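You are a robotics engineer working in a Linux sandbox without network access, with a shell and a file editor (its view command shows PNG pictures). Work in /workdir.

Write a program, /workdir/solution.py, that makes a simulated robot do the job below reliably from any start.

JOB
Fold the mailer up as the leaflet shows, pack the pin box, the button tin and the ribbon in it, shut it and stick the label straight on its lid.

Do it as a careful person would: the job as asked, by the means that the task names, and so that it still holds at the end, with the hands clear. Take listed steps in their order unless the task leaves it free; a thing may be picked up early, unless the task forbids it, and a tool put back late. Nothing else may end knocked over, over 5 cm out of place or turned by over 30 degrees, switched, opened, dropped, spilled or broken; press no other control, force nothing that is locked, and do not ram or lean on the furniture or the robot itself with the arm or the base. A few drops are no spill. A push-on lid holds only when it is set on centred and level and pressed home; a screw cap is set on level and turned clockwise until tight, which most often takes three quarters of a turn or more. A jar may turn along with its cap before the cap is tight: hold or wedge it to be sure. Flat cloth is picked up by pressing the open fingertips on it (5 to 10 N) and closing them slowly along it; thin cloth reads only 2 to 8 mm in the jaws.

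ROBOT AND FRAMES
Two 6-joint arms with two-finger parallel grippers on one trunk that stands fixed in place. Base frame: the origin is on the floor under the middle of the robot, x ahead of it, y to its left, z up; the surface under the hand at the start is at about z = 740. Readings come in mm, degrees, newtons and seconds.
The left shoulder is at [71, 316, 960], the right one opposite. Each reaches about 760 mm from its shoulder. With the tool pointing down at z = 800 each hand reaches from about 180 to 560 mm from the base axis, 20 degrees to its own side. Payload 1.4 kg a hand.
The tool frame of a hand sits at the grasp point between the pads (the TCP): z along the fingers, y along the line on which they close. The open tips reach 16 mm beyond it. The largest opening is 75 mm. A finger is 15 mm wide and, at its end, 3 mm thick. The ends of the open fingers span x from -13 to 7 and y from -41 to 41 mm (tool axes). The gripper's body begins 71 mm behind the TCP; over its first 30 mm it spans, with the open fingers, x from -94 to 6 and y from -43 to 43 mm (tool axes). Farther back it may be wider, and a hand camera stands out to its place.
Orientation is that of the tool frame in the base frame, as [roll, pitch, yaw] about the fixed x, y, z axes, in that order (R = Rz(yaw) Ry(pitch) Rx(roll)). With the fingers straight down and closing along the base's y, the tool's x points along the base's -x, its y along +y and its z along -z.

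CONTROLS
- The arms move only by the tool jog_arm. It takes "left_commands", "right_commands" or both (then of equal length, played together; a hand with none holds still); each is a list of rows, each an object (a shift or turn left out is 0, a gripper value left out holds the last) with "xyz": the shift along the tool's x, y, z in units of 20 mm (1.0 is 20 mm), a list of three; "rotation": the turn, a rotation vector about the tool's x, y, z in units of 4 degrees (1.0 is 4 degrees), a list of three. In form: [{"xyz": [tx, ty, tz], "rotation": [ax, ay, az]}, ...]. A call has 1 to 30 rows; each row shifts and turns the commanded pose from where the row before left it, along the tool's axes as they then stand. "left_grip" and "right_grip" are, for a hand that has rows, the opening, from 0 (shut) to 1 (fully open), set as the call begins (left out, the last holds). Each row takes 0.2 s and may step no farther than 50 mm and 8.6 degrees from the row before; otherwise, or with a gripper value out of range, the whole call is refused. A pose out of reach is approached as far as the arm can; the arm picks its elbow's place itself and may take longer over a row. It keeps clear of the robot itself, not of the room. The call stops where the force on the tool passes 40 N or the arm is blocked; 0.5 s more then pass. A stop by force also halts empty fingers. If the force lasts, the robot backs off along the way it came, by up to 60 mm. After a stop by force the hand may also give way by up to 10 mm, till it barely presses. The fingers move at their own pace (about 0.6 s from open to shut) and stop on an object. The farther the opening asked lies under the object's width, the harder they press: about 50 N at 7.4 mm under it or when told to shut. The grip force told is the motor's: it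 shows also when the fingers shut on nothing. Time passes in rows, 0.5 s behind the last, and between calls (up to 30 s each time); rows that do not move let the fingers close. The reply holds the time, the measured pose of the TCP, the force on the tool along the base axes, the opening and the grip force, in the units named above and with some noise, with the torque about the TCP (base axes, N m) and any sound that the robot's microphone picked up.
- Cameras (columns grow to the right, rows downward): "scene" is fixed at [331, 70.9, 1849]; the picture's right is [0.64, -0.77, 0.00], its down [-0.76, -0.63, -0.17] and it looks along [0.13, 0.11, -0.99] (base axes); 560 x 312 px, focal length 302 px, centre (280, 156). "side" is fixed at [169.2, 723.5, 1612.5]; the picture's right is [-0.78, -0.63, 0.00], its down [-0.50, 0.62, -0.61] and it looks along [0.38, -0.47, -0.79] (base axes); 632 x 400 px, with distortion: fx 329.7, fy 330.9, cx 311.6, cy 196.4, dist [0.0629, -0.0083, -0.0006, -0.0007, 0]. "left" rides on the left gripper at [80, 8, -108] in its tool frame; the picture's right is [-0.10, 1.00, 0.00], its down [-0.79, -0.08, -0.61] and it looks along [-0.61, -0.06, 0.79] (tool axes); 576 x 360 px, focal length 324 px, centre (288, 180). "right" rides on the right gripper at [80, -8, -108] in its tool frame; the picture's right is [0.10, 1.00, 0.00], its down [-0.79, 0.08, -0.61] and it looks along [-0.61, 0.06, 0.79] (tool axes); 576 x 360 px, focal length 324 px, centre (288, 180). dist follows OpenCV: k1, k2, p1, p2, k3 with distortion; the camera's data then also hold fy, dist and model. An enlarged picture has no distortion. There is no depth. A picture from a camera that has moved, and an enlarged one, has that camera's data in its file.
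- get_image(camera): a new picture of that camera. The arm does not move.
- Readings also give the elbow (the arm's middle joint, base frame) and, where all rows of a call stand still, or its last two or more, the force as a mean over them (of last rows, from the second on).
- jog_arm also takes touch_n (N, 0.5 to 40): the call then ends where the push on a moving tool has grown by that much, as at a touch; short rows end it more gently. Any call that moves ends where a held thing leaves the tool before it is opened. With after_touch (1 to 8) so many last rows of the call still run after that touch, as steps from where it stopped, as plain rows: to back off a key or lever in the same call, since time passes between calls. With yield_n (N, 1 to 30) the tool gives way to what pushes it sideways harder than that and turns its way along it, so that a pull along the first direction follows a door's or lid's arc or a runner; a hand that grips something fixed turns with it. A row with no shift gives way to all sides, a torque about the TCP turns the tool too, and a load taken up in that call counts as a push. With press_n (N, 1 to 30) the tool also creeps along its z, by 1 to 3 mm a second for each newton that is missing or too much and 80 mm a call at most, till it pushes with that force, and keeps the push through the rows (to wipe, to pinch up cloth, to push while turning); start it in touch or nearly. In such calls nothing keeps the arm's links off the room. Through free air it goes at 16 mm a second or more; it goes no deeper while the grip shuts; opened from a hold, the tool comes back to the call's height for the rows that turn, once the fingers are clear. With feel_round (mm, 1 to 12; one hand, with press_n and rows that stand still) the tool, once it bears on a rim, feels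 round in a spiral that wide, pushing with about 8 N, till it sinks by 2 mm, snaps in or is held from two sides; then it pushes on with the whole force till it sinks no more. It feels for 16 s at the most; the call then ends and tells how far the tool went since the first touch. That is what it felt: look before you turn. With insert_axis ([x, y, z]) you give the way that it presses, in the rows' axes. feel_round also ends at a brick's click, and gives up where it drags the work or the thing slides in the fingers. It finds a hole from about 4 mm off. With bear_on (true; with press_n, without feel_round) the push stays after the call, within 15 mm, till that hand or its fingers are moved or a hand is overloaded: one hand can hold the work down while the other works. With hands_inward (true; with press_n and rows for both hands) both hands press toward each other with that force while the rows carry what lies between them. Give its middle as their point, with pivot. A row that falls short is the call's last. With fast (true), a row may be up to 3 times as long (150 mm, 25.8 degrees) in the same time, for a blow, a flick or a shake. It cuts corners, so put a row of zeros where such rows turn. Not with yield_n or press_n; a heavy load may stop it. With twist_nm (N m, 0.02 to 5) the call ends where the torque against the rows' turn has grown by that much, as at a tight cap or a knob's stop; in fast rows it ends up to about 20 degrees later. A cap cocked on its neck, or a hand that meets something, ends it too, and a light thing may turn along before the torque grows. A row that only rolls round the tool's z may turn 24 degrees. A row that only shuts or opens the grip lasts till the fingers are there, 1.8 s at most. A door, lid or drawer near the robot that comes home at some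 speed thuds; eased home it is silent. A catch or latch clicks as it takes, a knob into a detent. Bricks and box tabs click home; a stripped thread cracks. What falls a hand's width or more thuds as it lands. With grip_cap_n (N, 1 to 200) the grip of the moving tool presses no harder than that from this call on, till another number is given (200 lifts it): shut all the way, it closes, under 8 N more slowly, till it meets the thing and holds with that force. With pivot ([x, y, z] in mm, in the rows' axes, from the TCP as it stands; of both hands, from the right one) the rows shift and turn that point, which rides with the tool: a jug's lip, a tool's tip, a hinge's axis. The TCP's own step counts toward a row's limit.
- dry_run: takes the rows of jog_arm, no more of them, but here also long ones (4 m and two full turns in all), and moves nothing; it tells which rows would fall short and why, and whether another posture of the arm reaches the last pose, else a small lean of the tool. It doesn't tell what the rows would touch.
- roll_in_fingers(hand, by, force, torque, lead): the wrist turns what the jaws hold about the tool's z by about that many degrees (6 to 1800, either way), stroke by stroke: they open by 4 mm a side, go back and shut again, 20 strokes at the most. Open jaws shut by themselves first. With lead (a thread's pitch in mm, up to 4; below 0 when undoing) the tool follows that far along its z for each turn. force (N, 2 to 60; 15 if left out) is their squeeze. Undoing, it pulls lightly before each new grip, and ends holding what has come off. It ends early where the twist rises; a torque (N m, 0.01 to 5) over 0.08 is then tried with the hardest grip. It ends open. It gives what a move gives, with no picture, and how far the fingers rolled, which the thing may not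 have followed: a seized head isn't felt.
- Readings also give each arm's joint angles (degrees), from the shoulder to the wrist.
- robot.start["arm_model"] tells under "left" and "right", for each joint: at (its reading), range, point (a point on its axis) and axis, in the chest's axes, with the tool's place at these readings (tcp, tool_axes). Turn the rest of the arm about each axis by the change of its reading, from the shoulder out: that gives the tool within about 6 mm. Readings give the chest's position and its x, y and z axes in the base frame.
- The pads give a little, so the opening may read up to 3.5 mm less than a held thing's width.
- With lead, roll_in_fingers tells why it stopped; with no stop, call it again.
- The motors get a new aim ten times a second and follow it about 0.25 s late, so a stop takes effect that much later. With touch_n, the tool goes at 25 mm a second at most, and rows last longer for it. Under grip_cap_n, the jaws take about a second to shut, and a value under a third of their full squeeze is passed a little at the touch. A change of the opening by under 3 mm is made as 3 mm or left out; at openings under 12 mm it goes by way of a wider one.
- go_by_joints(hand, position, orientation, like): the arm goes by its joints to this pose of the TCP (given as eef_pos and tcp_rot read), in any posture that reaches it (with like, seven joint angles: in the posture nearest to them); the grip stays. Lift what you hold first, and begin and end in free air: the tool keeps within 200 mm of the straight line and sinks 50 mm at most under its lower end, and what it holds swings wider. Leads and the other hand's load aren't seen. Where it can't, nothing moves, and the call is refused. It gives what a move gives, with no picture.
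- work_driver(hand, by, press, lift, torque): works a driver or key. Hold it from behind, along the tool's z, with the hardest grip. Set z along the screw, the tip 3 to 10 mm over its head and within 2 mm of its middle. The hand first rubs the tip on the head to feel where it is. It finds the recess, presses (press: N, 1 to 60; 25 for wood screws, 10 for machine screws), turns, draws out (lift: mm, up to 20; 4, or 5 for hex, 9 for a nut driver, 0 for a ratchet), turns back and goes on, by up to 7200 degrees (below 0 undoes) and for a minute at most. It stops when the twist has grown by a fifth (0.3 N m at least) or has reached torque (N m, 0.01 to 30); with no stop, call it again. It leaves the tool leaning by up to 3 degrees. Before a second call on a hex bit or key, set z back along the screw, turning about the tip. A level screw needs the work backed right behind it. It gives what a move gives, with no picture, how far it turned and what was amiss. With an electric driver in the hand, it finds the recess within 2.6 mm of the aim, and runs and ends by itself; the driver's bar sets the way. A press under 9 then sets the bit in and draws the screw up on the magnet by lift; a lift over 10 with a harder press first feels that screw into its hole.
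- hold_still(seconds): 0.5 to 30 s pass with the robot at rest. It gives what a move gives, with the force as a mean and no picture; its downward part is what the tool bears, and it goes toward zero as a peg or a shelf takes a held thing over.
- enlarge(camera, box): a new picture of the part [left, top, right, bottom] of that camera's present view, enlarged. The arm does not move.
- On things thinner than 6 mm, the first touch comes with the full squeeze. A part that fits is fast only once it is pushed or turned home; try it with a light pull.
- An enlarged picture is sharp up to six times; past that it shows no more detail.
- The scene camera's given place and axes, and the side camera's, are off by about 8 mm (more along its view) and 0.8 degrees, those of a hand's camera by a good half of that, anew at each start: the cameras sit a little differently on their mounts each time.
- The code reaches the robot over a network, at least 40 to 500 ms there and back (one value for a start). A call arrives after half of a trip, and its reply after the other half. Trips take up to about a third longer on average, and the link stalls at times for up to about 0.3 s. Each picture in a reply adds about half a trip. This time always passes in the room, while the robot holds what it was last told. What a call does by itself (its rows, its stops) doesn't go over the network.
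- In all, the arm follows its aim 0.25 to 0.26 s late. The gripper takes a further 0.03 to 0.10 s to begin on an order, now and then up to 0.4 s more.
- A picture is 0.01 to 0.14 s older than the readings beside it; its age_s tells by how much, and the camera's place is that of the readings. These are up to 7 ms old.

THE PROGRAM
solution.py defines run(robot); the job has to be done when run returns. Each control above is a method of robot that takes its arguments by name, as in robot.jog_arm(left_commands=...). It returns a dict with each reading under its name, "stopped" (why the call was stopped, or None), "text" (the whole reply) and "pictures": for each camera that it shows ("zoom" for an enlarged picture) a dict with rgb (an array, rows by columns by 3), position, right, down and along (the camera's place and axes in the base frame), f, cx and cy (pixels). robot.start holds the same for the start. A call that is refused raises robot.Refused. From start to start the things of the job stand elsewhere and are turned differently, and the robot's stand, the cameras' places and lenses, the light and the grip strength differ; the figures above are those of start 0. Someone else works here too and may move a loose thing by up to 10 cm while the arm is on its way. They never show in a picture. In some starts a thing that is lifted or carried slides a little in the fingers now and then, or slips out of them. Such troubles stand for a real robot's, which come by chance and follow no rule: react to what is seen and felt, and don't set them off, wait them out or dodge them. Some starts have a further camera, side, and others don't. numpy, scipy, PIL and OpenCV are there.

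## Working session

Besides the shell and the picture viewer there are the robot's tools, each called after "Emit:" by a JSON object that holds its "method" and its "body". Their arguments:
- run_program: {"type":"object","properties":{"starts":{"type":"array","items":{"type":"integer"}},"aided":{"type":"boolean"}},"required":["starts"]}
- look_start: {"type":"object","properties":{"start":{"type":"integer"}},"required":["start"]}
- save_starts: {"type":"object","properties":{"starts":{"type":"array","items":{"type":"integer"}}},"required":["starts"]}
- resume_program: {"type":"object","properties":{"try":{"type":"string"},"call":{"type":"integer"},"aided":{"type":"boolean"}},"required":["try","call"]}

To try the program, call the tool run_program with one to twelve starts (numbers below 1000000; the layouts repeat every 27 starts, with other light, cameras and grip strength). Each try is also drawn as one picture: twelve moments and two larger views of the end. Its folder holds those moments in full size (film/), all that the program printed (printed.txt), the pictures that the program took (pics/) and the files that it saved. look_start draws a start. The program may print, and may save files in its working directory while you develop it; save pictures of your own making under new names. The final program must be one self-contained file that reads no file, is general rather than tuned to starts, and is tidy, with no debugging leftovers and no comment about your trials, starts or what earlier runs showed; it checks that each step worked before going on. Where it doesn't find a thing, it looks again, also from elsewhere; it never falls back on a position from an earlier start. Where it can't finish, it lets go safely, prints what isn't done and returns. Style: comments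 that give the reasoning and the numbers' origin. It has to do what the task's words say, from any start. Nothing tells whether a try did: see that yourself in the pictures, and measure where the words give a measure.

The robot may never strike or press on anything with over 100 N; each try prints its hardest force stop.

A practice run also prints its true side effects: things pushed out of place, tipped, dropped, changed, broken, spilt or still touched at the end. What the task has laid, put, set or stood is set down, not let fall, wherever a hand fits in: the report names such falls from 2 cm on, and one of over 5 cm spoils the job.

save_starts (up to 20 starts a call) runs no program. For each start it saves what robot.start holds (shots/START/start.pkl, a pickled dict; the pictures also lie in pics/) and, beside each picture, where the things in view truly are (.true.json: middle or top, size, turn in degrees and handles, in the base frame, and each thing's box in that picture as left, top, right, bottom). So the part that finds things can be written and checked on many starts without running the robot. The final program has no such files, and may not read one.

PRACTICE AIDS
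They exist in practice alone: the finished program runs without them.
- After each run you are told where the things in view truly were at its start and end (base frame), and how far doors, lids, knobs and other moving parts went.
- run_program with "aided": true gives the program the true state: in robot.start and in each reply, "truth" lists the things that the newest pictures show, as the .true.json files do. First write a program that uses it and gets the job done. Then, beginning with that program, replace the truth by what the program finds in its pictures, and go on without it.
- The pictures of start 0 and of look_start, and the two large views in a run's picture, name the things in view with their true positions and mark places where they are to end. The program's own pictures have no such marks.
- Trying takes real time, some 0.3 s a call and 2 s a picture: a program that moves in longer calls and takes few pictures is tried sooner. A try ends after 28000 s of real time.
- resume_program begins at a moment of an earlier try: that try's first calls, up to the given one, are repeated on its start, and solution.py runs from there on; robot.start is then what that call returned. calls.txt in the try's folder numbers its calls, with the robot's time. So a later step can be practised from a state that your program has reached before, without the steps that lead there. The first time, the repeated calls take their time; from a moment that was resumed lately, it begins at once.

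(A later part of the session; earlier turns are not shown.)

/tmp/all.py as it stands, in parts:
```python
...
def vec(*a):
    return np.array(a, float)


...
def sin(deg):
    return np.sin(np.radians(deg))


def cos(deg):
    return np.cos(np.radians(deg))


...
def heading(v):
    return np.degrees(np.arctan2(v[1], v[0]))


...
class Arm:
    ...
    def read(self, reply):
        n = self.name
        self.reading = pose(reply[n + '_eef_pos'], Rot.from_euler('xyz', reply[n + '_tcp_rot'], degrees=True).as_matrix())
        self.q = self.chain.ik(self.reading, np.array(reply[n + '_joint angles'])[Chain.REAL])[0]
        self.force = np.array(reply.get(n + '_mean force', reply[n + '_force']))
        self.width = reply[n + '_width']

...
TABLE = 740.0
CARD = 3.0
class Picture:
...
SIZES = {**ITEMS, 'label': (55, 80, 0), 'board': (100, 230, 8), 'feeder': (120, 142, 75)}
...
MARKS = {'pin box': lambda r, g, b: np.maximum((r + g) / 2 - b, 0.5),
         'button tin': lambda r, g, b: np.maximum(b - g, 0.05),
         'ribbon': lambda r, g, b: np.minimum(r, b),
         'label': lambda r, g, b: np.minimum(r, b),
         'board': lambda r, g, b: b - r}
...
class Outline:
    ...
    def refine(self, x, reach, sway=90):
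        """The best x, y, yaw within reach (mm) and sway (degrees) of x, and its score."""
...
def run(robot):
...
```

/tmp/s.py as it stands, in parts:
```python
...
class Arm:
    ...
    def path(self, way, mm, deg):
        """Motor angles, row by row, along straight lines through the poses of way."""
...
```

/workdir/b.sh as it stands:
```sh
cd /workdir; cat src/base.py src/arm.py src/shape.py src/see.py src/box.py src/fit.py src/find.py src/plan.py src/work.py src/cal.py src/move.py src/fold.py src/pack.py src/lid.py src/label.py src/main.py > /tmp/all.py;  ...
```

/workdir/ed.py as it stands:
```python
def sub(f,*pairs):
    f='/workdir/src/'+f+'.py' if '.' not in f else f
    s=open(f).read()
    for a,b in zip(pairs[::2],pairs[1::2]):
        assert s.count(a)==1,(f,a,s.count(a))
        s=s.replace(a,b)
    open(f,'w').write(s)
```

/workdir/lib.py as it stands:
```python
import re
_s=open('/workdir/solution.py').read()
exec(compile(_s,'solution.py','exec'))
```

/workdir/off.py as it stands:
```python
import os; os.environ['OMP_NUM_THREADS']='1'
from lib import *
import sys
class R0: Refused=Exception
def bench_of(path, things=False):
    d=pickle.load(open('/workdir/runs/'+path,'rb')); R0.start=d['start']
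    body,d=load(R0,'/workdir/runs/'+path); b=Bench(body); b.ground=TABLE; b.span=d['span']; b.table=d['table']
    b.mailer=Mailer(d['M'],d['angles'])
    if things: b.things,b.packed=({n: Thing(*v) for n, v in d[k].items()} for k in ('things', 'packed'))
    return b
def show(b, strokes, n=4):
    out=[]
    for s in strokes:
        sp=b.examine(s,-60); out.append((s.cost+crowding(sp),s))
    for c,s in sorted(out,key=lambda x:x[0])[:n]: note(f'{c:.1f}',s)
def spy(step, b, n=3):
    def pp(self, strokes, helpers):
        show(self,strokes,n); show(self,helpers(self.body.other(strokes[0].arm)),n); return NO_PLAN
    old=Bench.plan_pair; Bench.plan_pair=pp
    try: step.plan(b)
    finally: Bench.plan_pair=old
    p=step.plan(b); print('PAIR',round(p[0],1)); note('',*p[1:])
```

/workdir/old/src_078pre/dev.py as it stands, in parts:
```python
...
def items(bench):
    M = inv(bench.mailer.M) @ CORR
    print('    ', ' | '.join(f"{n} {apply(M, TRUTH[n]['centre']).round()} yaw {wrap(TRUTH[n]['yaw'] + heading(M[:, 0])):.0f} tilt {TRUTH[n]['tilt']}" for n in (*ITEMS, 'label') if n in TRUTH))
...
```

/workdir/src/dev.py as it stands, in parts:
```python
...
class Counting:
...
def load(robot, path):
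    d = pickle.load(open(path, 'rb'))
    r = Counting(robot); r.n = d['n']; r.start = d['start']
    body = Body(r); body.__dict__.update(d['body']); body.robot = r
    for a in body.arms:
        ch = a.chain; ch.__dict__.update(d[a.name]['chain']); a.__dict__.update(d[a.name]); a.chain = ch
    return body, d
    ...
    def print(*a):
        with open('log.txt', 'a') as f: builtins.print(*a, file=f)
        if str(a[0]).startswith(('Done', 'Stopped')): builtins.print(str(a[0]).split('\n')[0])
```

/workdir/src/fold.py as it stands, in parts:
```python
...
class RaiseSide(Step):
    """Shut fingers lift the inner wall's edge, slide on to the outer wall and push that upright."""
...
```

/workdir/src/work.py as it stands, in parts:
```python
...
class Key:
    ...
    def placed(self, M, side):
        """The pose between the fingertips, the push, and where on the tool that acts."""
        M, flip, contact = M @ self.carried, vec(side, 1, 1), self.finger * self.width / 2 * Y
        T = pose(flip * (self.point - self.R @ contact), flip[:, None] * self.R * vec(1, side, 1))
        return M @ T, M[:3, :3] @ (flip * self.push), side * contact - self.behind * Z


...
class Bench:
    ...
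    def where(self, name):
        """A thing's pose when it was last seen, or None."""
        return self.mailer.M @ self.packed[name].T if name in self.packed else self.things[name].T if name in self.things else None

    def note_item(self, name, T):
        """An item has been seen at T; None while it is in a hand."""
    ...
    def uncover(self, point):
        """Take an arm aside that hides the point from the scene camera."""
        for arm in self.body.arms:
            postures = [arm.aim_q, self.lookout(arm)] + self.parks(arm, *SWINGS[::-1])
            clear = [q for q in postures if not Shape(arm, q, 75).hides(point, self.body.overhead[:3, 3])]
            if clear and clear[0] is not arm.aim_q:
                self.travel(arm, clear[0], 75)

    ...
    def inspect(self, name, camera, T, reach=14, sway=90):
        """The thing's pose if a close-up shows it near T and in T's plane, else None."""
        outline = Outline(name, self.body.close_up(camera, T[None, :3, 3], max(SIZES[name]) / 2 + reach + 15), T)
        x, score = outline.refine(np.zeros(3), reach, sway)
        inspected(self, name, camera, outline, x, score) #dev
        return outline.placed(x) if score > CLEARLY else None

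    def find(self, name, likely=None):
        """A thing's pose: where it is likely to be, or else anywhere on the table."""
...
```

```bash
cd /workdir && cat > t1.py <<'E'
from off import *
import glob
for f in sorted(glob.glob('runs/08[1-4]*/k1[4-6].pkl')):
    d=pickle.load(open(f,'rb'))
    print(f,{n:(v[0][:2,3].round(),round(heading(v[0][:,0]))) for n,v in d['packed'].items()})
E
python3 t1.py; for s in 100 103 109; do echo == $s; grep -a -E "down \[|place:|turned:|(tin|box|ribbon) (left|right) 0.[5-9]" runs/084_start$s/log.txt | cut -c1-140; done; sed -n 1,67p src/shape.py
```

```text
runs/081_start8/k14.pkl {'pin box': (array([ 49., -18.]), -99)}
runs/081_start8/k15.pkl {'pin box': (array([ 49., -18.]), -98), 'button tin': (array([-50.,  -4.]), 169)}
runs/081_start8/k16.pkl {'pin box': (array([ 52., -18.]), -101), 'button tin': (array([-52.,  -4.]), 169), 'ribbon': (array([ 3., -1.]), 180)}
runs/084_start100/k14.pkl {'pin box': (array([47., -7.]), 86)}
runs/084_start100/k15.pkl {'pin box': (array([49., -7.]), 85), 'button tin': (array([-5., 11.]), 180)}
runs/084_start103/k14.pkl {'pin box': (array([50., -9.]), 84)}
runs/084_start109/k14.pkl {'pin box': (array([50., -6.]), -94)}
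== 100
  * 2.6 left 1 {place: [50, -1], tilt: 0, roll: 0} card:3
  * 0.0 left 1 {turned: 180, tilt: 34} 
  (760) pin box left 0.80 at [528. 336. 748.] by [-1.2  0.   0. ] err [-0.4  0.2] -0.3
  [786] down [48.9  0.4 12.1] tip [46.8 -2.1 12. ] w 35.2 f [ 0.9  1.  -3.7]: F=90 B=89 rfe=89 rbe=89 RO=90 RT=80 RI=99 LI=100 | M 1.5 2.3 -
  * 3.5 left 1 {place: [0, 19], tilt: 0, roll: 0} things:1 card:5
  * 0.0 left 1 {turned: 90, tilt: 43} 
  (805) button tin left 0.69 at [476. 275. 748.] by [-1.3 -2.5  0. ] err [-0.6 -2.6] 0.0
  [828] down [-0.  21.1  9.1] tip [-1.2 19.   8.2] w 44.2 f [ 0.2  1.  -2.2]: F=90 B=89 rfe=89 lfe=89 rbe=89 lbe=89 RO=90 LO=90 RI=99 LI=100
  * 21.1 left 1 {place: [-3, 19], tilt: 0, roll: 0} things:5 card:6
  * 0.0 left 1 {turned: 120, tilt: 33} 
  (849) ribbon left 0.74 at [580. 394. 748.] by [-0.8  1.2  0. ] err [0.2 0.1] 0.0
  [874] down [-2.9 21.1 25.4] tip [-3.6 20.6 26.6] w 47.3 f [ 0.   0.6 -2.1]: F=90 B=89 rbe=89 lbe=89 RO=90 LO=90 LT=80 RI=99 LI=100 | M -1.
== 103
  * staged left 1 {turned: 90, tilt: 36} 
  (727) pin box left 0.79 at [698. 273. 748.] by [  0.5 -16.8   0. ] err [14.9 -8.5] -0.5
  [753] down [-191.7   25.2    5.5] tip [-191.5   21.7    5.9] w 55.3 f [ 0.3  1.  -2.8]: F=90 B=89 lfe=89 lbe=89 LO=90 LT=80 LI=99 | M 0.3 
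  * 2.9 left 1 {place: [50, -1], tilt: 0, roll: 0} card:3
  * 0.0 left 1 {turned: 180, tilt: 34} 
  (766) pin box left 0.82 at [465. 347. 740.] by [ 1.3 -0.7  0. ] err [1.1 1. ] -0.6
  [784] down [48.9  0.4 12.1] tip [47.7 -2.6 11.2] w 35.3 f [ 1.3  2.6 -5. ]: F=90 B=89 rfe=89 rbe=89 RO=90 RT=79 RI=100 LI=99 | M 0.8 3.3 -
  * 2.3 left 1 {place: [0, 19], tilt: 0, roll: 0} things:4 card:4
  * 0.0 left 1 {turned: 120, tilt: 43} 
  (862) button tin left 0.53 at [626. 327. 748.] by [ 2.5 -4.5  0. ] err [ 3.9 -4.1] -0.0
  [883] down [-0.  21.1  9.1] tip [-0.4 20.   8.2] w 43.7 f [ 0.3  1.7 -2.6]: F=90 B=89 rfe=89 lfe=89 rbe=89 lbe=89 RO=90 LO=90 RI=100 LI=99
== 109
  * staged left 1 {turned: 90, tilt: -6} card:9
  (786) pin box left 0.85 at [513. 267. 748.] by [ 0.  -1.8  0. ] err [ 1.6 -2.5] 0.3
  [812] down [-233.2   10.3    2.6] tip [-235.7   12.4    3. ] w 55.1 f [ 0.4 -0.3 -2.2]: F=89 B=89 lfe=89 lbe=89 LO=90 LT=84 LI=95 | M -0.4
  * 2.5 left 1 {place: [50, -1], tilt: 0, roll: 0} card:4
  * 0.0 left 1 {turned: 0, tilt: 34} 
  (829) pin box left 0.84 at [409. 398. 740.] by [-5.   0.7 -2.5] err [ 4.8 -4.1] -3.0
  [850] down [48.9  0.4 12.1] tip [45.  -2.9 11.5] w 35.2 f [ 2.4  3.2 -6.8]: F=90 B=89 rfe=89 rbe=89 RO=90 RT=82 RI=97 LI=95 | M -0.1 0.7 0
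  * 2.5 left 1 {place: [0, 19], tilt: 0, roll: 0} things:4 card:5
  * 0.0 left 1 {turned: 75, tilt: 43} 
  (881) button tin left 0.62 at [519. 188. 748.] by [-1.3 -3.7  0. ] err [ 0.7 -3.6] 0.0
  [905] down [-0.  21.1  9.1] tip [-2.  19.   8.5] w 43.8 f [ 0.   1.3 -2.7]: F=90 B=89 rfe=89 lfe=89 rbe=89 lbe=89 RO=90 LO=90 RI=97 LI=95 


# ---------------------------------------------------------------------------------------------- room that an arm takes
# Measured from pictures of one hand taken by the other. Tool axes, from the fingertips, in mm.

FINGER_BACK = vec(0, 24, 44, 55, 68)        # distance behind the tip,
FINGER_HEEL = vec(-6, -26, -48, -62, -94)   # where its sloping edge lies there (the straight one is at x = 6),
FINGER_THICK = vec(3, 6.5, 12, 16, 22)      # and how thick it is
PALM = 79                                   # the fingers' carriers bridge the jaws this far behind the tips
PLATE = np.array([[x, y, z] for x in (-94, -44, 6) for y in (-43, 0, 43) for z in (-87, -104)])
LENS = vec(85, 0, -133)
AXLE = vec(-44, 0, -133)                    # the last joint's axis, where the camera's stalk sits on it
WRIST = vec(-44, 0, -182)


def outside(*beyond):
    """Distance from a solid, given how far points lie beyond each of its faces; below zero inside."""
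    b = np.array(beyond)
    return np.sqrt((np.maximum(b, 0) ** 2).sum(0)) + np.minimum(b.max(0), 0)


class Shape:
    """An arm in one posture: wedges for the fingers, a slab for their rails and balls for the rest."""

    def __init__(self, arm, q, width):
        T, _, joint = arm.chain.joints(q + arm.bend(q))
        joint = apply(arm.base, joint)
        self.T, self.width, self.shoulder = arm.base @ T @ pose(TIP * Z), width, joint[0]
        lens, axle, wrist = apply(self.T, [LENS - 8 * arm.side * Y, AXLE, WRIST])
        runs = [(lens, lens, 1, 17), (axle, lens, 8, 7), (axle, wrist, 3, 33), (joint[4], 1.35 * joint[4] - 0.35 * wrist, 2, 39),
                (joint[3], joint[3], 1, 44), (joint[3], joint[2], 7, 36), (joint[2], joint[1], 5, 42)]
        runs += [(self.T[:3, 3], apply(self.T, arm.load * Z), 3, 30)] if arm.load else []
        self.balls = np.vstack([np.linspace(a, b, n) for a, b, n, _ in runs])
        self.radii = np.concatenate([np.full(n, r) for _, _, n, r in runs])

    def corners(self):
        fingers = [np.c_[x + 0 * FINGER_BACK, s * (self.width / 2 + FINGER_THICK), -FINGER_BACK] for x in (FINGER_HEEL, 6) for s in (1, -1)]
        return apply(self.T, np.vstack(fingers + [PLATE]))

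    def from_fingers(self, pts):
        x, y, z = apply(inv(self.T), pts).T
        y = np.abs(y) - self.width / 2
        return outside(np.maximum(-y, y - np.interp(-z, FINGER_BACK, FINGER_THICK)), np.maximum(z, -87 - z),
                       np.maximum(x - 6, 0.65 * (np.interp(-z, FINGER_BACK, FINGER_HEEL) - x)))

    def from_rest(self, pts):
        x, y, z = apply(inv(self.T), pts).T
        balls = np.sqrt(np.maximum((pts ** 2).sum(1)[:, None] + (self.balls ** 2).sum(1) - 2 * pts @ self.balls.T, 0)) - self.radii
        return np.minimum(outside(np.abs(x + 44) - 50, np.abs(y) - 43, np.abs(z + 95.5) - 8.5), balls.min(1))

    def points(self):
        corners = self.corners()
        return np.vstack([corners, self.balls]), np.r_[np.zeros(len(corners)), self.radii]

    def from_arm(self, other):
        return min((np.minimum(a.from_fingers(pts), a.from_rest(pts)) - radii).min()
                   for a, (pts, radii) in ((self, other.points()), (other, self.points())))

    def from_trunk(self):
        """From the trunk's front and top, as dry runs tell them, and with the hand from the arm's own base."""
        pts, radii = self.points()
        base = outside(np.linalg.norm((pts - self.shoulder)[:, :2], axis=1) - 70, pts[:, 2] - 1030) - radii
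        return min((outside(pts[:, 0] - 170, pts[:, 2] - 865) - radii).min(), base[:-12].min())

    def hides(self, point, eye):
        sight = np.linspace(point, eye, 60)
        return min(self.from_fingers(sight).min(), self.from_rest(sight).min()) < 45
```

```bash
cd /workdir && cat > e.py <<'E'
from ed import sub
sub('find', """         'board': lambda r, g, b: b - r}
""", """         'board': lambda r, g, b: b - r,
         'anything packed': lambda r, g, b: np.maximum(r, (r + b) / 2) - g}     # under the lamp, glare bleaches their colours
""", """        self.pic, self.F, self.size, self.mark = pic, F, vec(*SIZES[name]), MARKS[name](*pic.logs)
        self.round = self.size[0] == self.size[1]
        self.wall = self.size[2] * (name in ('pin box', 'button tin'))      # these two have their colour on their sides too
""", """        look = 'anything packed' if on_card(F) else name
        self.pic, self.F, self.size, self.mark = pic, F, vec(*SIZES[name]), MARKS[look](*pic.logs)
        self.round = self.size[0] == self.size[1]
        self.wall = self.size[2] * (look not in ('ribbon', 'board'))        # the others have their mark on their sides too
""", """class Outline:
""", """def on_card(T):
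    return np.isclose(T[2, 3], TABLE + CARD)


class Outline:
""")
sub('work', "T is not None and np.isclose(T[2, 3], TABLE + CARD):", "T is not None and on_card(T):")
sub('pack', "'button tin': (0, 19), 'ribbon': (-45, -4)}", "'button tin': (-47, -4), 'ribbon': (-2, 18)}", "< (8, 12))", "< (8, 14))")
E
PYTHONPATH=. python3 e.py && sh b.sh && cat > t1.py <<'E'
import sys,pickle,glob
from lib import *
for f in sorted(glob.glob('runs/08[14]*/i*.pkl')):
    d=pickle.load(open(f,'rb'))
    if not on_card(d['F']) or d['true'] is None: continue
    p=Picture.__new__(Picture); p.__dict__.update(d['pic'])
    if p.T[2,3]<1500 and int(f[-8:-4])%3: continue
    o=Outline(d['name'],p,d['F']); x,s=o.refine(np.zeros(3),14,90)
    print(f[5:-4],d['name'][:3],'S' if p.T[2,3]>1500 else 'h',round(s,2),(o.placed(x)[:3,3]-d['true'])[:2].round(),end=' | ')
E
python3 t1.py
```

```text
081_start8/i1009 pin S 0.7 [-2. -0.] | 081_start8/i1053 pin S 0.7 [-1. -0.] | 081_start8/i1054 but S 0.67 [-2. -2.] | 081_start8/i1091 pin S 0.7 [-2. -0.] | 081_start8/i1092 but S 0.68 [-2. -1.] | 081_start8/i1093 rib S 0.61 [-2. -1.] | 084_start100/i0793 pin S 0.63 [-1. -0.] | 084_start100/i0835 pin S 0.64 [-1. -1.] | 084_start100/i0837 pin S 0.65 [-1. -1.] | 084_start100/i0838 but S 0.55 [ 1. -1.] | 084_start100/i0881 pin S 0.64 [-1. -1.] | 084_start100/i0883 pin S 0.65 [-1. -1.] | 084_start100/i0888 pin S 0.19 [ 16. -16.] | 084_start100/i0895 but S 0.41 [ 4. -5.] | 084_start100/i0899 but S 0.45 [ 9. -3.] | 084_start100/i0903 but h 0.5 [18. -7.] | 084_start100/i0906 but h 0.52 [19. 20.] | 084_start100/i0908 but S 0.4 [ 4. -5.] | 084_start100/i0912 but h 0.55 [19. 20.] | 084_start100/i0916 but S 0.41 [ 4. -5.] | 084_start100/i0918 but h 0.01 [18. 15.] | 084_start100/i0925 but S 0.4 [ 4. -5.] | 084_start100/i0927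 but h 0.56 [ 18. -13.] | 084_start100/i0930 but h 0.53 [15. 18.] | 084_start103/i0791 pin S 0.73 [1. 0.] | 084_start103/i0798 pin S 0.72 [1. 0.] | 084_start103/i0814 pin S 0.72 [1. 0.] | 084_start103/i0819 pin h 0.0 [-25. -29.] | 084_start103/i0831 pin S 0.72 [1. 0.] | 084_start103/i0845 pin S 0.72 [1. 0.] | 084_start103/i0890 pin S 0.72 [ 1. -0.] | 084_start103/i0897 pin S 0.72 [ 1. -0.] | 084_start103/i0913 pin S 0.72 [ 1. -0.] | 084_start103/i0918 pin h 0.0 [-33. -24.] | 084_start103/i0930 pin S 0.72 [ 1. -0.] | 084_start103/i0944 pin S 0.72 [ 1. -0.] | 084_start103/i0951 pin h 0.33 [29. -3.] | 084_start103/i0954 pin h 0.03 [  6. -13.] | 084_start109/i0857 pin S 0.61 [ 1. -0.] | 084_start109/i0864 pin S 0.61 [ 1. -0.] | 084_start109/i0912 pin S 0.6 [ 1. -0.] | 084_start109/i0919 pin S 0.6 [ 1. -0.] | 084_start109/i0924 pin h 0.53 [ 13. -14.] | 084_start109/i0936 pin S 0.6 [ 1. -0.] | 084_start109/i0953 pin S 0.6 [ 1. -0.] | 084_start109/i0963 pin h 0.0 [33. 25.] | 084_start109/i0969 pin S 0.6 [ 1. -0.] | 084_start109/i0975 but S 0.67 [2. 0.] | 084_start109/i0979 but S 0.67 [2. 0.] | 084_start109/i0981 but h 0.4 [12. -6.] | 084_start109/i0984 but h 0.51 [ 1. -0.] | 084_start109/i0989 but S 0.66 [2. 0.] | 084_start109/i0993 but h 0.0 [ 38. -21.] | 084_start109/i0997 but S 0.67 [2. 0.] | 084_start109/i0999 but h 0.34 [11. -7.] | 084_start109/i1002 but h 0.18 [  9. -41.] | 084_start109/i1008 but S 0.67 [2. 0.] | 
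```

```bash
cd /workdir && cat > e.py <<'E'
from ed import sub
sub('cal', """        bench.note_item(name, bench.find(name, likely.get(name, bench.where(name))))
""", """        T = likely.get(name, bench.where(name))
        if name in likely or name not in bench.packed:
            bench.note_item(name, bench.find(name, T))
        else:       # it was seen in the mailer before, and may lie under another one by now
            bench.uncover(T[:3, 3])
            seen = bench.inspect(name, 'scene', T)
            bench.note_item(name, T if seen is None else seen)
""")
E
PYTHONPATH=. python3 e.py && sh b.sh; X='[rl][fb]e' W=150 ./lf 084_start101 "left back ear" "Stopped" | head -40;  X='[rl][fb]e' W=150 ./lf 084_start113 "raise the left" "Stopped" | head -24; cat > t1.py <<'E'
from off import *
for f,i in (('084_start101/k09.pkl',0),('084_start113/k10.pkl',1)):
    b=bench_of(f,True); print(f,b.mailer.M[:2,3],heading(b.mailer.M[:,0]),{n:(t.T[:2,3].round(),round(heading(t.T[:,0]))) for n,t in b.things.items()})
    spy(RaiseSide(b,b.body.arms[i]),b,5)
E
python3 t1.py
```

```text
== fold in the left back ear #0 call 608
 * 5 left -1 {toward: -41, tilt: 50} things:4 card:1
 * 5 right 1 {u: 45, slant: 55} 
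 [633] 4 est 145 tip [62 23 12] w 0 f [-0 -0 0]: F=61 B=89 lw=4 | M -3 -1 -0 
 <643> 0.26 at [427 163] -90 | F=63 B=77 RI=23 LI=22 lw=4
== raise the left side #0 call 644
 here 10 free 4 best inf after 39
 * 10 left -1 {toward: -30, tilt: 49, roll: -30} things:2 card:4
 * 10 right 1 {u: 45, tilt: 42} 
 [667] [98 0 43] tip [88 -7 43] w 0 f [0 -0 2]: F=89 LI=68 lw=4 | M 0 1 -0 
 <677> 0.30 at [427 163] -89 | F=64 B=77 RI=23 LI=64(67) lw=4
== raise the left side #1 call 677
 here 9 free 4 best inf after 39
 * 9 left -1 {toward: -30, tilt: 49, roll: -30} things:3 card:4
 * 9 right 1 {u: 45, tilt: 42} 
 [696] [98 0 43] tip [87 -6 44] w 0 f [-0 -0 0]: F=89 LI=70 lw=4 | M 0 0 -0 
 <706> 0.31 at [427 163] -89 | F=63 B=77 RI=23 LI=69 lw=4
== raise the left side #2 call 706
 here 9 free 4 best inf after 39
 * 9 left -1 {toward: -30, tilt: 49, roll: -30} things:3 card:4
 * 9 right 1 {u: 45, tilt: 42} 
 [728] [98 0 43] tip [87 -5 43] w 0 f [0 -0 1]: F=89 LI=72 lw=4 | M -1 0 -0 
 <738> 0.30 at [426 163] -89 | F=64 B=78 RI=23 LI=71 lw=5
== raise the left side #3 call 738
 here 9 free 4 best inf after 39
 * 9 left -1 {toward: -30, tilt: 49, roll: -60} things:-0 card:3
 * 9 right 1 {u: 45, tilt: 42} 
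 [756] [97 0 43] tip [87 -6 44] w 0 f [-0 -0 0]: F=90 LI=73 lw=4 | M 0 -0 -0 
 <766> 0.30 at [425 163] -89 | F=63 B=78 RI=22 LI=72 lw=4
Stopped: could not raise the left side (it did not stay).
== raise the left side #0 call 598
 * 3 left -1 {toward: -15, tilt: 55, roll: -90} reach:10 card:5
 * 3 right 1 {u: 45, tilt: 42} 
 [619] [98 -0 43] tip [91 -2 49] w 0 f [-1 -0 -1]: F=88 LO=90 LI=23 | M 5 5 -1 
 <629> 0.67 at [425 160] -91 | F=78 B=80 LO=49 RI=20 LI=22
== raise the right side #0 call 630
 * 10 right 1 {toward: -15, tilt: 49, roll: -30} things:6 card:1
 * 10 left -1 {u: 55, tilt: 34} card:9
 [653] [98 0 43] tip [85 -3 50] w 0 f [1 -0 2]: F=90 RO=3 LO=48 RT=2 RI=61 | M -3 1 1 
 <663> 0.68 at [425 166] -89 | F=78 B=80 RO=4 LO=48 RI=61 LI=23
== raise the right side #1 call 663
 * 12 right 1 {toward: -15, tilt: 49, roll: -30} things:2 card:-1
 * 12 left -1 {u: 55, tilt: 34} card:9
 [684] [98 -0 43] tip [82 -2 53] w 0 f [1 -0 1 ]: F=90 RO=4 LO=48 RT=2 RI=64 | M 1 -0 -0 
 <694> 0.68 at [424 167] -89 | F=78 B=80 RO=4 LO=48 RI=62 LI=23
== raise the right side #2 call 694
 * 13 right 1 {toward: -15, tilt: 49, roll: -30} things:3 card:-1
 * 13 left -1 {u: 55, tilt: 34} card:9
 [714] [98 0 43] tip [81 -3 54] w 0 f [2 -0 1]: F=90 RO=4 LO=48 RT=2 RI=65 | M 2 -0 -0 
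 <724> 0.68 at [418 168] -88 | F=78 B=80 RO=4 LO=48 RI=62 LI=23
== raise the right side #3 call 724
 * 14 right 1 {toward: -15, tilt: 49, roll: -30} things:5 card:-1
 * 14 left -1 {u: 55, tilt: 34} card:9
 [745] [98 -0 43] tip [82 -2 55] w 0 f [1 -0 1]: F=89 RO=4 LO=48 RT=2 RI=66 | M 1 -0 -0 
084_start101/k09.pkl [427.4 163.2] -89.78696238018905 {'leaflet': (array([609., 104.]), -101), 'feeder': (array([ 440., -147.]), -86), 'board': (array([457., 451.]), -125), 'pin box': (array([453., 447.]), 63), 'button tin': (array([518., 404.]), 0), 'ribbon': (array([389., 490.]), 0)}
  * 9.1 left -1 {toward: -30, tilt: 49, roll: -30} things:2 card:4
  * 9.8 left -1 {toward: -30, tilt: 43, roll: -60} things:0 card:3 touched:7
  * 10.0 left -1 {toward: -30, tilt: 43, roll: -30} things:3 card:5 touched:6
  * 11.5 left -1 {toward: -30, tilt: 49, roll: -60} things:-1 card:3
  * 11.6 left -1 {toward: -15, tilt: 43, roll: -30} things:-1 card:5
  * 1.0 right 1 {u: 45, tilt: 42} 
  * 1.8 right 1 {u: 55, tilt: 42} card:5
  * 2.0 right 1 {u: 55, tilt: 34} 
  * 2.5 right 1 {u: 35, tilt: 42} 
  * 3.0 right 1 {u: 45, tilt: 34} 
PAIR 10.1
  *  left -1 {toward: -30, tilt: 49, roll: -30} things:2 card:4
  *  right 1 {u: 45, tilt: 42} 
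084_start113/k10.pkl [425.3 159.6] -90.53235709165247 {'leaflet': (array([747.,  49.]), -100), 'feeder': (array([ 553., -178.]), -98), 'board': (array([604., 388.]), -135), 'pin box': (array([604., 388.]), 51), 'button tin': (array([660., 334.]), 0), 'ribbon': (array([548., 442.]), 0)}
  * 8.2 right 1 {toward: -15, tilt: 49, roll: -30} things:6 card:1
  * 9.6 right 1 {toward: -15, tilt: 43, roll: -30} things:9 card:1
  * 11.7 right 1 {toward: -30, tilt: 49, roll: -30} card:-1
  * 12.6 right 1 {toward: 0, tilt: 43, roll: -30} things:-0 card:-2
  * 12.6 right 1 {toward: -30, tilt: 43, roll: -30} card:-0 touched:5
  * 2.6 left -1 {u: 55, tilt: 34} card:9
  * 2.7 left -1 {u: 55, tilt: 42} card:3
  * 4.9 left -1 {u: 55, tilt: 26} 
  * 5.3 left -1 {u: 45, tilt: 34} card:4
  * 5.6 left -1 {u: 45, tilt: 42} card:-0
PAIR 10.8
  *  right 1 {toward: -15, tilt: 49, roll: -30} things:6 card:1
  *  left -1 {u: 55, tilt: 34} card:9
```

```bash
cd /workdir && cat mont.py | head -20; ls runs/084_start113/pics | sed -n '1,3p;$p'; grep -n "^ *\(619\|653\)\b" runs/084_start113/calls.txt | cut -c1-200; cat v.py | head -20
```

```text
import sys,glob
from PIL import Image, ImageDraw
# usage: mont.py out cols scale files...
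out,cols,sc=sys.argv[1],int(sys.argv[2]),float(sys.argv[3])
fs=sys.argv[4:]
ims=[Image.open(f).convert('RGB') for f in fs]
ims=[im.resize((int(im.width*sc),int(im.height*sc)),Image.LANCZOS) for im in ims]
w=max(i.width for i in ims);h=max(i.height for i in ims)
rows=(len(ims)+cols-1)//cols
W=Image.new('RGB',(w*cols,h*rows))
for i,im in enumerate(ims):
    ImageDraw.Draw(im).text((3,3),fs[i].split('/')[-1][:-4],fill=(255,255,0))
    W.paste(im,(w*(i%cols),h*(i//cols)))
W.save(out)
000_left.json
000_left.png
000_right.json
812_zoom.png
619:619 1094.3 s enlarge
653:653 1145.7 s enlarge
# python3 v.py RUN(prefix or 'last') cams(comma) cols scale n1 n2 ...  -> m1.png
import sys,glob,os,subprocess
run,cams,cols,scale,*ns=sys.argv[1:]
d=sorted(glob.glob('/workdir/runs/*'))[-1] if run=='last' else sorted(glob.glob(f'/workdir/runs/{run}*'))[0]
fs=[]
for c in cams.split(','):
    fs+= [f for n in ns for f in glob.glob(f'{d}/s{int(n):03d}_{c}.jpg')] if ns else sorted(glob.glob(f'{d}/s*_{c}.jpg'))
if os.path.exists('/workdir/m1.png'): os.remove('/workdir/m1.png')
subprocess.run(['python3','/workdir/mont.py','/workdir/m1.png',cols,scale]+fs); print(len(fs))
```

```bash
cd /workdir && cat > pv <<'E'
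#!/bin/sh
# pv cols scale RUN/call ...
c=$1; s=$2; shift 2; f=""
for a in "$@"; do f="$f $(ls runs/${a%/*}/pics/$(printf %03d ${a#*/})_*.png | head -1)"; done
python3 mont.py m1.png $c $s $f
E
chmod +x pv; ./pv 3 0.65 084_start113/619 084_start113/653 084_start101/667 084_start101/675 084_start101/676 084_start101/677
```

```text
ls: cannot access 'runs/084_start113/pics/619_*.png': No such file or directory
ls: cannot access 'runs/084_start113/pics/653_*.png': No such file or directory
ls: cannot access 'runs/084_start101/pics/667_*.png': No such file or directory
ls: cannot access 'runs/084_start101/pics/675_*.png': No such file or directory
ls: cannot access 'runs/084_start101/pics/676_*.png': No such file or directory
ls: cannot access 'runs/084_start101/pics/677_*.png': No such file or directory
Traceback (most recent call last):
  File "/workdir/mont.py", line 8, in <module>
    w=max(i.width for i in ims);h=max(i.height for i in ims)
ValueError: max() iterable argument is empty
```

View /workdir/m1.png

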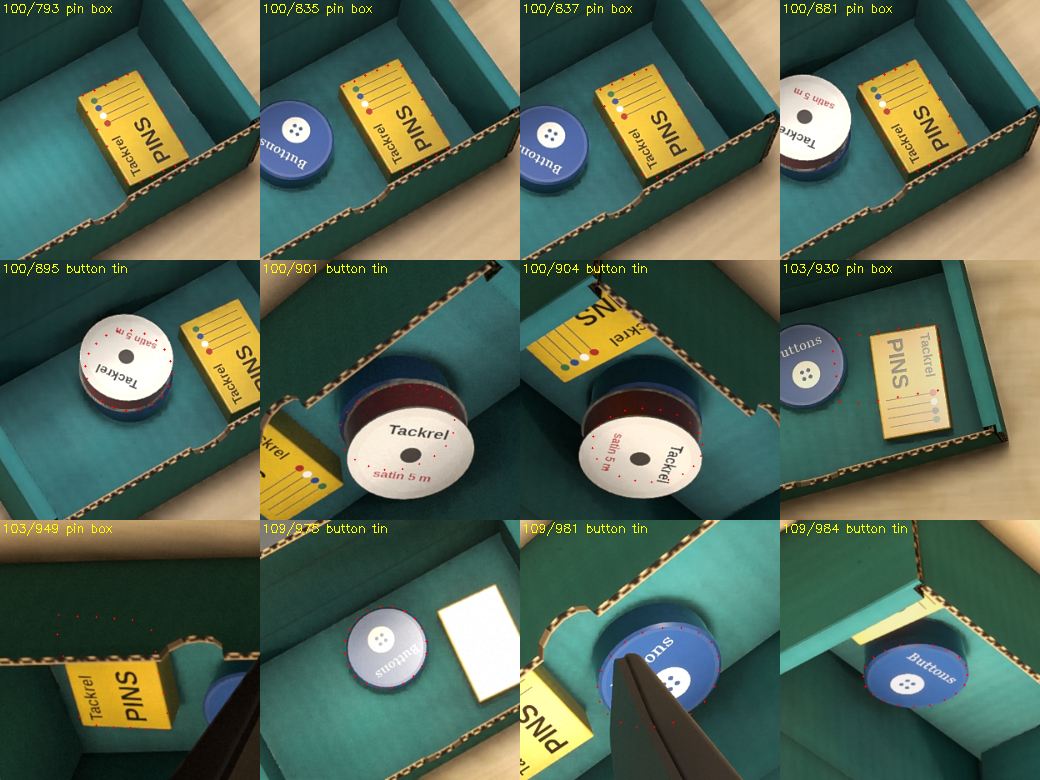

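```bash
cd /workdir && ls runs/084_start113/pics | grep png | awk -F_ '$1>640 && $1<730' | tr '\n' ' '; awk '$1>=595 && $1<=665 && ($4=="enlarge"||$4=="get_image")' runs/084_start113/calls.txt | awk '{print $1}' | tr '\n' ' '; tail -1 runs/084_start113/calls.txt; ls runs/084_start113/pics | grep -c png; grep -c -E "enlarge|get_image" runs/084_start113/calls.txt
```

```text
648_zoom.png 649_zoom.png 650_zoom.png 654_zoom.png 655_zoom.png 672_zoom.png 681_zoom.png 682_zoom.png 683_zoom.png 687_zoom.png 688_zoom.png 707_zoom.png 715_zoom.png 716_zoom.png 717_zoom.png 720_zoom.png 721_zoom.png 595 596 597 601 602 619 627 628 629 633 634 653 661 662 663 755 1307.3 s enlarge
201
197
```

```bash
cd /workdir && cat > pv <<'E'
#!/usr/bin/env python3
# pv cols scale RUN/call ...   (pictures of those calls -> m1.png; for resumed runs counts from the end)
import sys,glob,os,subprocess
fs=[]
for a in sys.argv[3:]:
    r,n=a.split('/'); calls=[int(l.split()[0]) for l in open(f'runs/{r}/calls.txt') if l.split()[-1] in ('enlarge','get_image')]
    pics=sorted(glob.glob(f'runs/{r}/pics/*.png'),key=lambda f:int(os.path.basename(f).split('_')[0]))
    fs.append(pics[calls.index(int(n))-len(calls)])
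if os.path.exists('m1.png'): os.remove('m1.png')
subprocess.run(['python3','mont.py','m1.png',*sys.argv[1:3],*fs])
E
./pv 3 0.6 084_start113/619 084_start113/653 084_start101/667 084_start101/675 084_start101/676 084_start101/677
```

```text
(no output)
```

View /workdir/m1.png

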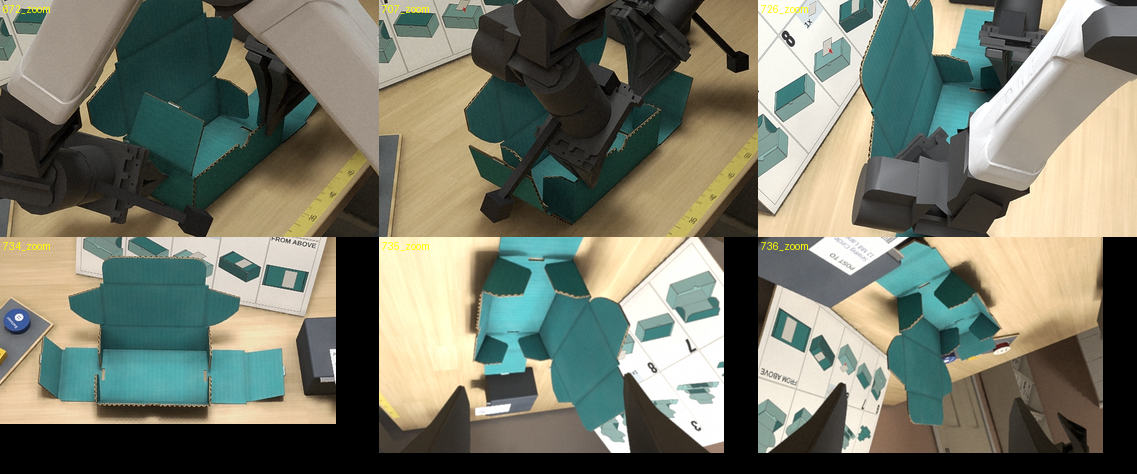

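```bash
cd /workdir && cat > sim2d.py <<'E'
import numpy as np, math
L=(61,7,59); K=0.025*98
def run(path,tilt,mu,half=3,wedge=8,rest=(0,0,22),k=0.25):
    th=[float(x) for x in rest]; pl=list(th); sl=math.radians(90-tilt); f=math.radians(90-tilt+wedge)
    d=np.array([math.cos(f),math.sin(f)]); nf=np.array([-d[1],d[0]]); off=half*np.array([-math.sin(sl),math.cos(sl)])
    pts=np.vstack([np.linspace(a,b,int(np.linalg.norm(np.subtract(a,b))*30)+2) for a,b in zip(path,path[1:])]+[[path[-1]]*300])
    p=pts[0].copy(); anchor={}; most=0
    for c in pts:
        J=[np.array([93.3,0.])]; a=0; D=[]
        for l,t in zip(L,th):
            a+=math.radians(t); D.append(np.array([math.cos(a),math.sin(a)])); J.append(J[-1]+l*D[-1])
        tip=p+off; cs=[]
        for i in range(3):
            s=(tip-J[i])@D[i]; n=np.array([-D[i][1],D[i][0]]); pen=(tip-J[i])@n
            if 0<=s<=L[i] and 0<pen<5: cs.append((i,i,tip,n,D[i],pen,s))
        s=(J[3]-tip)@d; pen=-(J[3]-tip)@nf
        if s>0 and 0<pen<5: cs.append((9,2,J[3],nf,-d,pen,s))
        M=[0,0,0]; F0=0; new={}
        for key,i,x,n,t,pen,s in cs:
            N=2*pen; s0=anchor.get(key,s); ft=max(-mu*N,min(mu*N,2*(s-s0))); new[key]=s-ft/2
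            F=N*n+ft*t; F0=F0+F
            for j in range(i+1): M[j]+=(x-J[j])[0]*F[1]-(x-J[j])[1]*F[0]
        anchor=new
        for j in range(3):
            th[j]+=(M[j]-K*(th[j]-pl[j]))*(0.0007,0.002,0.002)[j]
            if j==0: th[0]=max(th[0],0)
            pl[j]=max(pl[j],(th[j]-10)/2)
        p=p+0.1*(k*(c-p)-F0)
    return f'{th[0]:3.0f}/{pl[2]:2.0f}'
if __name__=='__main__':
    end=[(112,37),(100,42),(90,43)]
    P={'old':[(232,5),(198,5),(188,30),(155,40)]+end,'new':[(232,5),(205,5),(197,35),(175,55),(140,50)]+end,'hi':[(232,4),(205,4),(200,30),(180,62),(150,70),(130,52)]+end,
       'v':[(232,4),(204,4),(198,25),(178,48),(145,48)]+end}
    for n,path in P.items():
        for mu in (0.7,1.0):
            print(n,mu,[run(path,t,mu) for t in (55,49,43,35)],'roll30',run(path,49,mu,6,0),'I=17',run(path,49,mu,rest=(0,0,17)),'I=35',run(path,49,mu,rest=(0,0,35)),'I=65',run(path,49,mu,rest=(0,0,65)))
E
time python3 sim2d.py
```

```text
old 0.7 [' 58/22', ' 58/22', ' 56/22', ' 53/22'] roll30  60/22 I=17  68/18 I=35  40/35 I=65  22/65
old 1.0 [' 54/24', ' 54/24', ' 55/24', ' 54/24'] roll30  57/23 I=17  57/23 I=35  49/35 I=65  33/65
new 0.7 [' 42/25', ' 42/25', ' 42/25', ' 42/25'] roll30  44/25 I=17  47/24 I=35  33/35 I=65  22/65
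new 1.0 [' 42/26', ' 43/26', ' 44/26', ' 43/26'] roll30  45/26 I=17  45/26 I=35  37/35 I=65  22/65
hi 0.7 [' 36/27', ' 36/27', ' 36/27', ' 36/27'] roll30  39/26 I=17  39/26 I=35  30/35 I=65   0/65
hi 1.0 [' 39/27', ' 40/27', ' 41/27', ' 41/27'] roll30  43/27 I=17  41/27 I=35  36/35 I=65   0/65
v 0.7 [' 45/24', ' 46/24', ' 45/24', ' 45/24'] roll30  47/24 I=17  51/23 I=35  35/35 I=65  22/65
v 1.0 [' 46/26', ' 47/26', ' 47/26', ' 44/26'] roll30  49/25 I=17  48/25 I=35  40/35 I=65  27/65
real	0m10.677s
user	0m10.735s
sys	0m0.016s
```

```bash
cd /workdir && sed -i 's/N=2\*pen; s0=anchor.get(key,s); ft=max(-mu\*N,min(mu\*N,2\*(s-s0))); new\[key\]=s-ft\/2/N=pen; s0=anchor.get(key,s); ft=max(-mu*N,min(mu*N,(s-s0))); new[key]=s-ft/; s/(0.0007,0.002,0.002)/(0.003,0.006,0.006)/; s/\*30)+2/*90)+2/; s/\]\*300\]/]*2000]/; s/0<pen<5/0<pen<9/g; s/0<=s<=L\[i\]/-1<=s<=L[i]+1/' sim2d.py && time python3 sim2d.py
```

```text
old 0.7 [' 82/22', ' 82/22', ' 82/22', ' 82/22'] roll30  85/22 I=17  82/17 I=35  57/35 I=65  32/65
old 1.0 [' 58/22', ' 58/22', ' 58/22', ' 58/22'] roll30  59/22 I=17  65/18 I=35  52/35 I=65  48/65
new 0.7 [' 53/23', ' 53/23', ' 54/23', ' 55/23'] roll30  53/24 I=17  64/19 I=35  42/35 I=65  31/65
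new 1.0 [' 43/26', ' 46/25', ' 48/25', ' 54/23'] roll30  45/25 I=17  48/25 I=35  41/35 I=65  34/65
hi 0.7 [' 41/26', ' 42/26', ' 41/26', ' 45/26'] roll30  44/26 I=17  43/26 I=35  38/35 I=65   0/65
hi 1.0 [' 41/26', ' 42/26', ' 41/26', ' 45/26'] roll30  44/26 I=17  43/26 I=35  39/35 I=65   0/65
v 0.7 [' 59/22', ' 60/22', ' 60/22', ' 60/22'] roll30  59/22 I=17  82/17 I=35  47/35 I=65  32/65
v 1.0 [' 47/25', ' 50/24', ' 52/24', ' 49/25'] roll30  50/24 I=17  53/23 I=35  45/35 I=65  38/65
real	0m32.864s
user	0m32.925s
sys	0m0.028s
```

```bash
cd /workdir && python3 - <<'E'
s=open('sim2d.py').read()
s=s.replace("    for c in pts:\n","    for it,c in enumerate(pts):\n        if V and it%900==0: print(c.round(),p.round(),np.round(th),np.round(pl),{k:round(v) for k,v in anchor.items()})\n").replace("L=(61","V=0;L=(61")
open('sim2d.py','w').write(s)
import sim2d; sim2d.V=1
end=[(112,37),(100,42),(90,43)]
print(sim2d.run([(215,5),(198,5),(188,30),(155,40)]+end,49,1.0))
E
```

```text
[215.   5.] [215.   5.] [ 0.  0. 22.] [ 0.  0. 22.] {}
[205.   5.] [205.   5.] [ 0.  0. 22.] [ 0.  0. 22.] {}
[197.   8.] [198.   7.] [ 2.  2. 24.] [ 0.  0. 22.] {9: 26}
[193.  17.] [194.  17.] [ 4.  4. 26.] [ 0.  0. 22.] {9: 26}
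[189.  26.] [190.  26.] [ 8.  5. 27.] [ 0.  0. 22.] {9: 26}
[182.  32.] [185.  32.] [ 9.  8. 30.] [ 0.  0. 22.] {9: 27}
[173.  35.] [177.  35.] [12.  9. 30.] [ 1.  0. 22.] {2: 28}
[163.  38.] [170.  39.] [14. 16. 35.] [ 2.  3. 22.] {2: 26}
[153.  40.] [161.  43.] [15. 28. 39.] [ 2.  9. 22.] {2: 26}
[143.  39.] [152.  44.] [15. 40. 45.] [ 2. 15. 22.] {2: 26}
[134.  39.] [143.  44.] [17. 51. 49.] [ 4. 20. 22.] {2: 26}
[124.  38.] [133.  45.] [22. 60. 52.] [ 6. 25. 22.] {2: 26}
[114.  37.] [123.  46.] [29. 67. 54.] [10. 28. 22.] {2: 26}
[104.  40.] [113.  50.] [40. 68. 53.] [15. 29. 22.] {2: 26}
[95. 43.] [102.  53.] [52. 67. 52.] [21. 29. 22.] {2: 26}
[90. 43.] [96. 54.] [58. 67. 52.] [24. 29. 22.] {2: 26}
[90. 43.] [96. 54.] [58. 67. 52.] [24. 29. 22.] {2: 26}
 58/22
```

```bash
cd /workdir && python3 - <<'E'
s=open('sim2d.py').read()
s=s.replace("M[j]-K*(th","M[j]-K*(1,2,1)[j]*(th").replace("{th[0]:3.0f}/{pl[2]:2.0f}","{th[0]:3.0f}/{pl[1]:2.0f}/{th[2]:2.0f}")
open('sim2d.py','w').write(s)
from sim2d import *
end=[(112,37),(100,42),(90,43)]
arc=lambda r,*a:[(93+r*math.cos(math.radians(x)),r*math.sin(math.radians(x))) for x in a]
P={'old':[(220,5),(198,5),(188,30),(155,40)]+end,
 'low':[(220,5),(198,5),(188,22),(160,18),(140,20),(125,28)]+end,
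 'two55':[(220,5),(198,5)]+arc(102,20,40,55)+[(175,45),(165,15),(138,8)]+arc(44,35)+end,
 'two40':[(220,5),(198,5)]+arc(102,20,40)+[(175,30),(160,12),(138,10)]+arc(44,35)+end,
 'saw':[(220,5),(198,5)]+arc(102,20,40)+[(175,15),(160,10)]+arc(66,30,50)+[(150,20),(135,12)]+arc(44,35)+end}
for n,path in P.items():
    for mu in (0.8,1.3):
        print(n,mu,[run(path,t,mu) for t in (55,43)],'roll30',run(path,49,mu,6,0),'I=35',run(path,49,mu,rest=(0,0,35)),'I=65',run(path,49,mu,rest=(0,0,65)))
E
```

```text
old 0.8 [' 82/ 0/22', ' 82/ 0/22'] roll30  85/ 0/22 I=35  60/14/76 I=65  51/ 9/99
old 1.3 [' 60/14/75', ' 59/14/76'] roll30  59/14/76 I=35  56/15/79 I=65  51/ 9/99
low 0.8 [' 81/ 0/22', ' 82/ 0/22'] roll30  84/ 0/22 I=35  81/ 0/35 I=65  65/ 8/94
low 1.3 [' 82/ 0/22', ' 82/ 0/22'] roll30  85/ 0/22 I=35  65/13/73 I=65  64/ 8/95
two55 0.8 [' 80/ 0/22', ' 80/ 0/22'] roll30  82/ 0/22 I=35  80/ 0/35 I=65  72/ 5/88
two55 1.3 [' 80/ 0/22', ' 80/ 0/22'] roll30  82/ 0/22 I=35  80/ 0/35 I=65  66/ 7/93
two40 0.8 [' 81/ 0/22', ' 80/ 0/22'] roll30  83/ 0/22 I=35  81/ 0/35 I=65  70/ 6/91
two40 1.3 [' 81/ 0/22', ' 81/ 0/22'] roll30  83/ 0/22 I=35  81/ 0/35 I=65  67/ 7/93
saw 0.8 [' 80/ 0/22', ' 80/ 0/22'] roll30  82/ 0/22 I=35  80/ 0/35 I=65  72/ 5/89
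saw 1.3 [' 80/ 0/22', ' 80/ 0/22'] roll30  82/ 0/22 I=35  80/ 0/35 I=65  70/ 6/91
```

```bash
cd /workdir && cat > t1.py <<'E'
from sim2d import *
from multiprocessing import Pool
end=[(112,37),(100,42),(90,43)]
P={'low':[(220,5),(198,5),(188,22),(160,18),(140,20),(125,28)]+end,
 'lower':[(220,5),(198,5),(180,14),(160,12),(140,14),(125,28)]+end,
 'flat':[(220,5),(198,5),(160,5),(140,10),(125,28)]+end,
 'rat':[(220,5),(198,5),(190,22),(168,4),(160,25),(140,10),(125,28)]+end,
 'rat2':[(220,5),(198,5),(190,30),(167,4),(158,38),(150,10),(136,12),(125,28)]+end,
 'rat3':[(220,5),(198,5),(188,20),(165,6),(155,30),(138,14),(125,28)]+end}
def f(a):
    n,mu=a; path=P[n]
    return n,mu,[run(path,t,mu) for t in (55,43,35)],'I=35',run(path,49,mu,rest=(0,0,35)),'I=65',run(path,49,mu,rest=(0,0,65)),'O=20',run(path,49,mu,rest=(20,5,55))
for r in Pool(2).map(f,[(n,mu) for n in P for mu in (0.9,1.4)]): print(*r)
E
python3 t1.py
```

```text
low 0.9 [' 81/ 0/22', ' 82/ 0/22', ' 82/ 0/22'] I=35  75/ 7/61 I=65  64/ 8/94 O=20  81/ 5/55
low 1.4 [' 72/10/56', ' 76/ 8/49', ' 68/13/67'] I=35  64/13/74 I=65  64/ 8/95 O=20  82/ 5/55
lower 0.9 [' 81/ 0/22', ' 82/ 0/22', ' 82/ 0/22'] I=35  82/ 0/35 I=65  70/ 6/90 O=20  81/ 5/55
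lower 1.4 [' 82/ 0/22', ' 82/ 0/22', ' 77/ 8/49'] I=35  73/ 8/64 I=65  70/ 6/90 O=20  82/ 5/55
flat 0.9 [' 81/ 0/22', ' 81/ 0/22', ' 81/ 0/22'] I=35  81/ 0/35 I=65  81/ 0/65 O=20  81/ 5/55
flat 1.4 [' 82/ 0/22', ' 82/ 0/22', ' 82/ 1/22'] I=35  82/ 0/35 I=65  82/ 0/65 O=20  81/ 5/55
rat 0.9 [' 81/ 0/22', ' 81/ 0/22', ' 81/ 0/22'] I=35  81/ 0/35 I=65  86/ 0/67 O=20  81/ 5/55
rat 1.4 [' 82/ 0/22', ' 82/ 0/22', ' 74/10/53'] I=35  82/ 0/35 I=65  86/ 0/67 O=20  81/ 5/55
rat2 0.9 [' 81/ 0/22', ' 80/ 0/22', ' 80/ 0/22'] I=35  81/ 0/35 I=65  71/ 6/89 O=20  75/ 5/78
rat2 1.4 [' 81/ 0/22', ' 81/ 0/22', ' 75/ 9/51'] I=35  81/ 0/35 I=65  73/ 5/88 O=20  75/ 5/77
rat3 0.9 [' 81/ 0/22', ' 81/ 0/22', ' 81/ 0/22'] I=35  82/ 0/35 I=65  77/ 2/83 O=20  81/ 5/55
rat3 1.4 [' 82/ 0/22', ' 82/ 0/22', ' 77/ 7/47'] I=35  82/ 0/35 I=65  76/ 3/84 O=20  81/ 5/55
```

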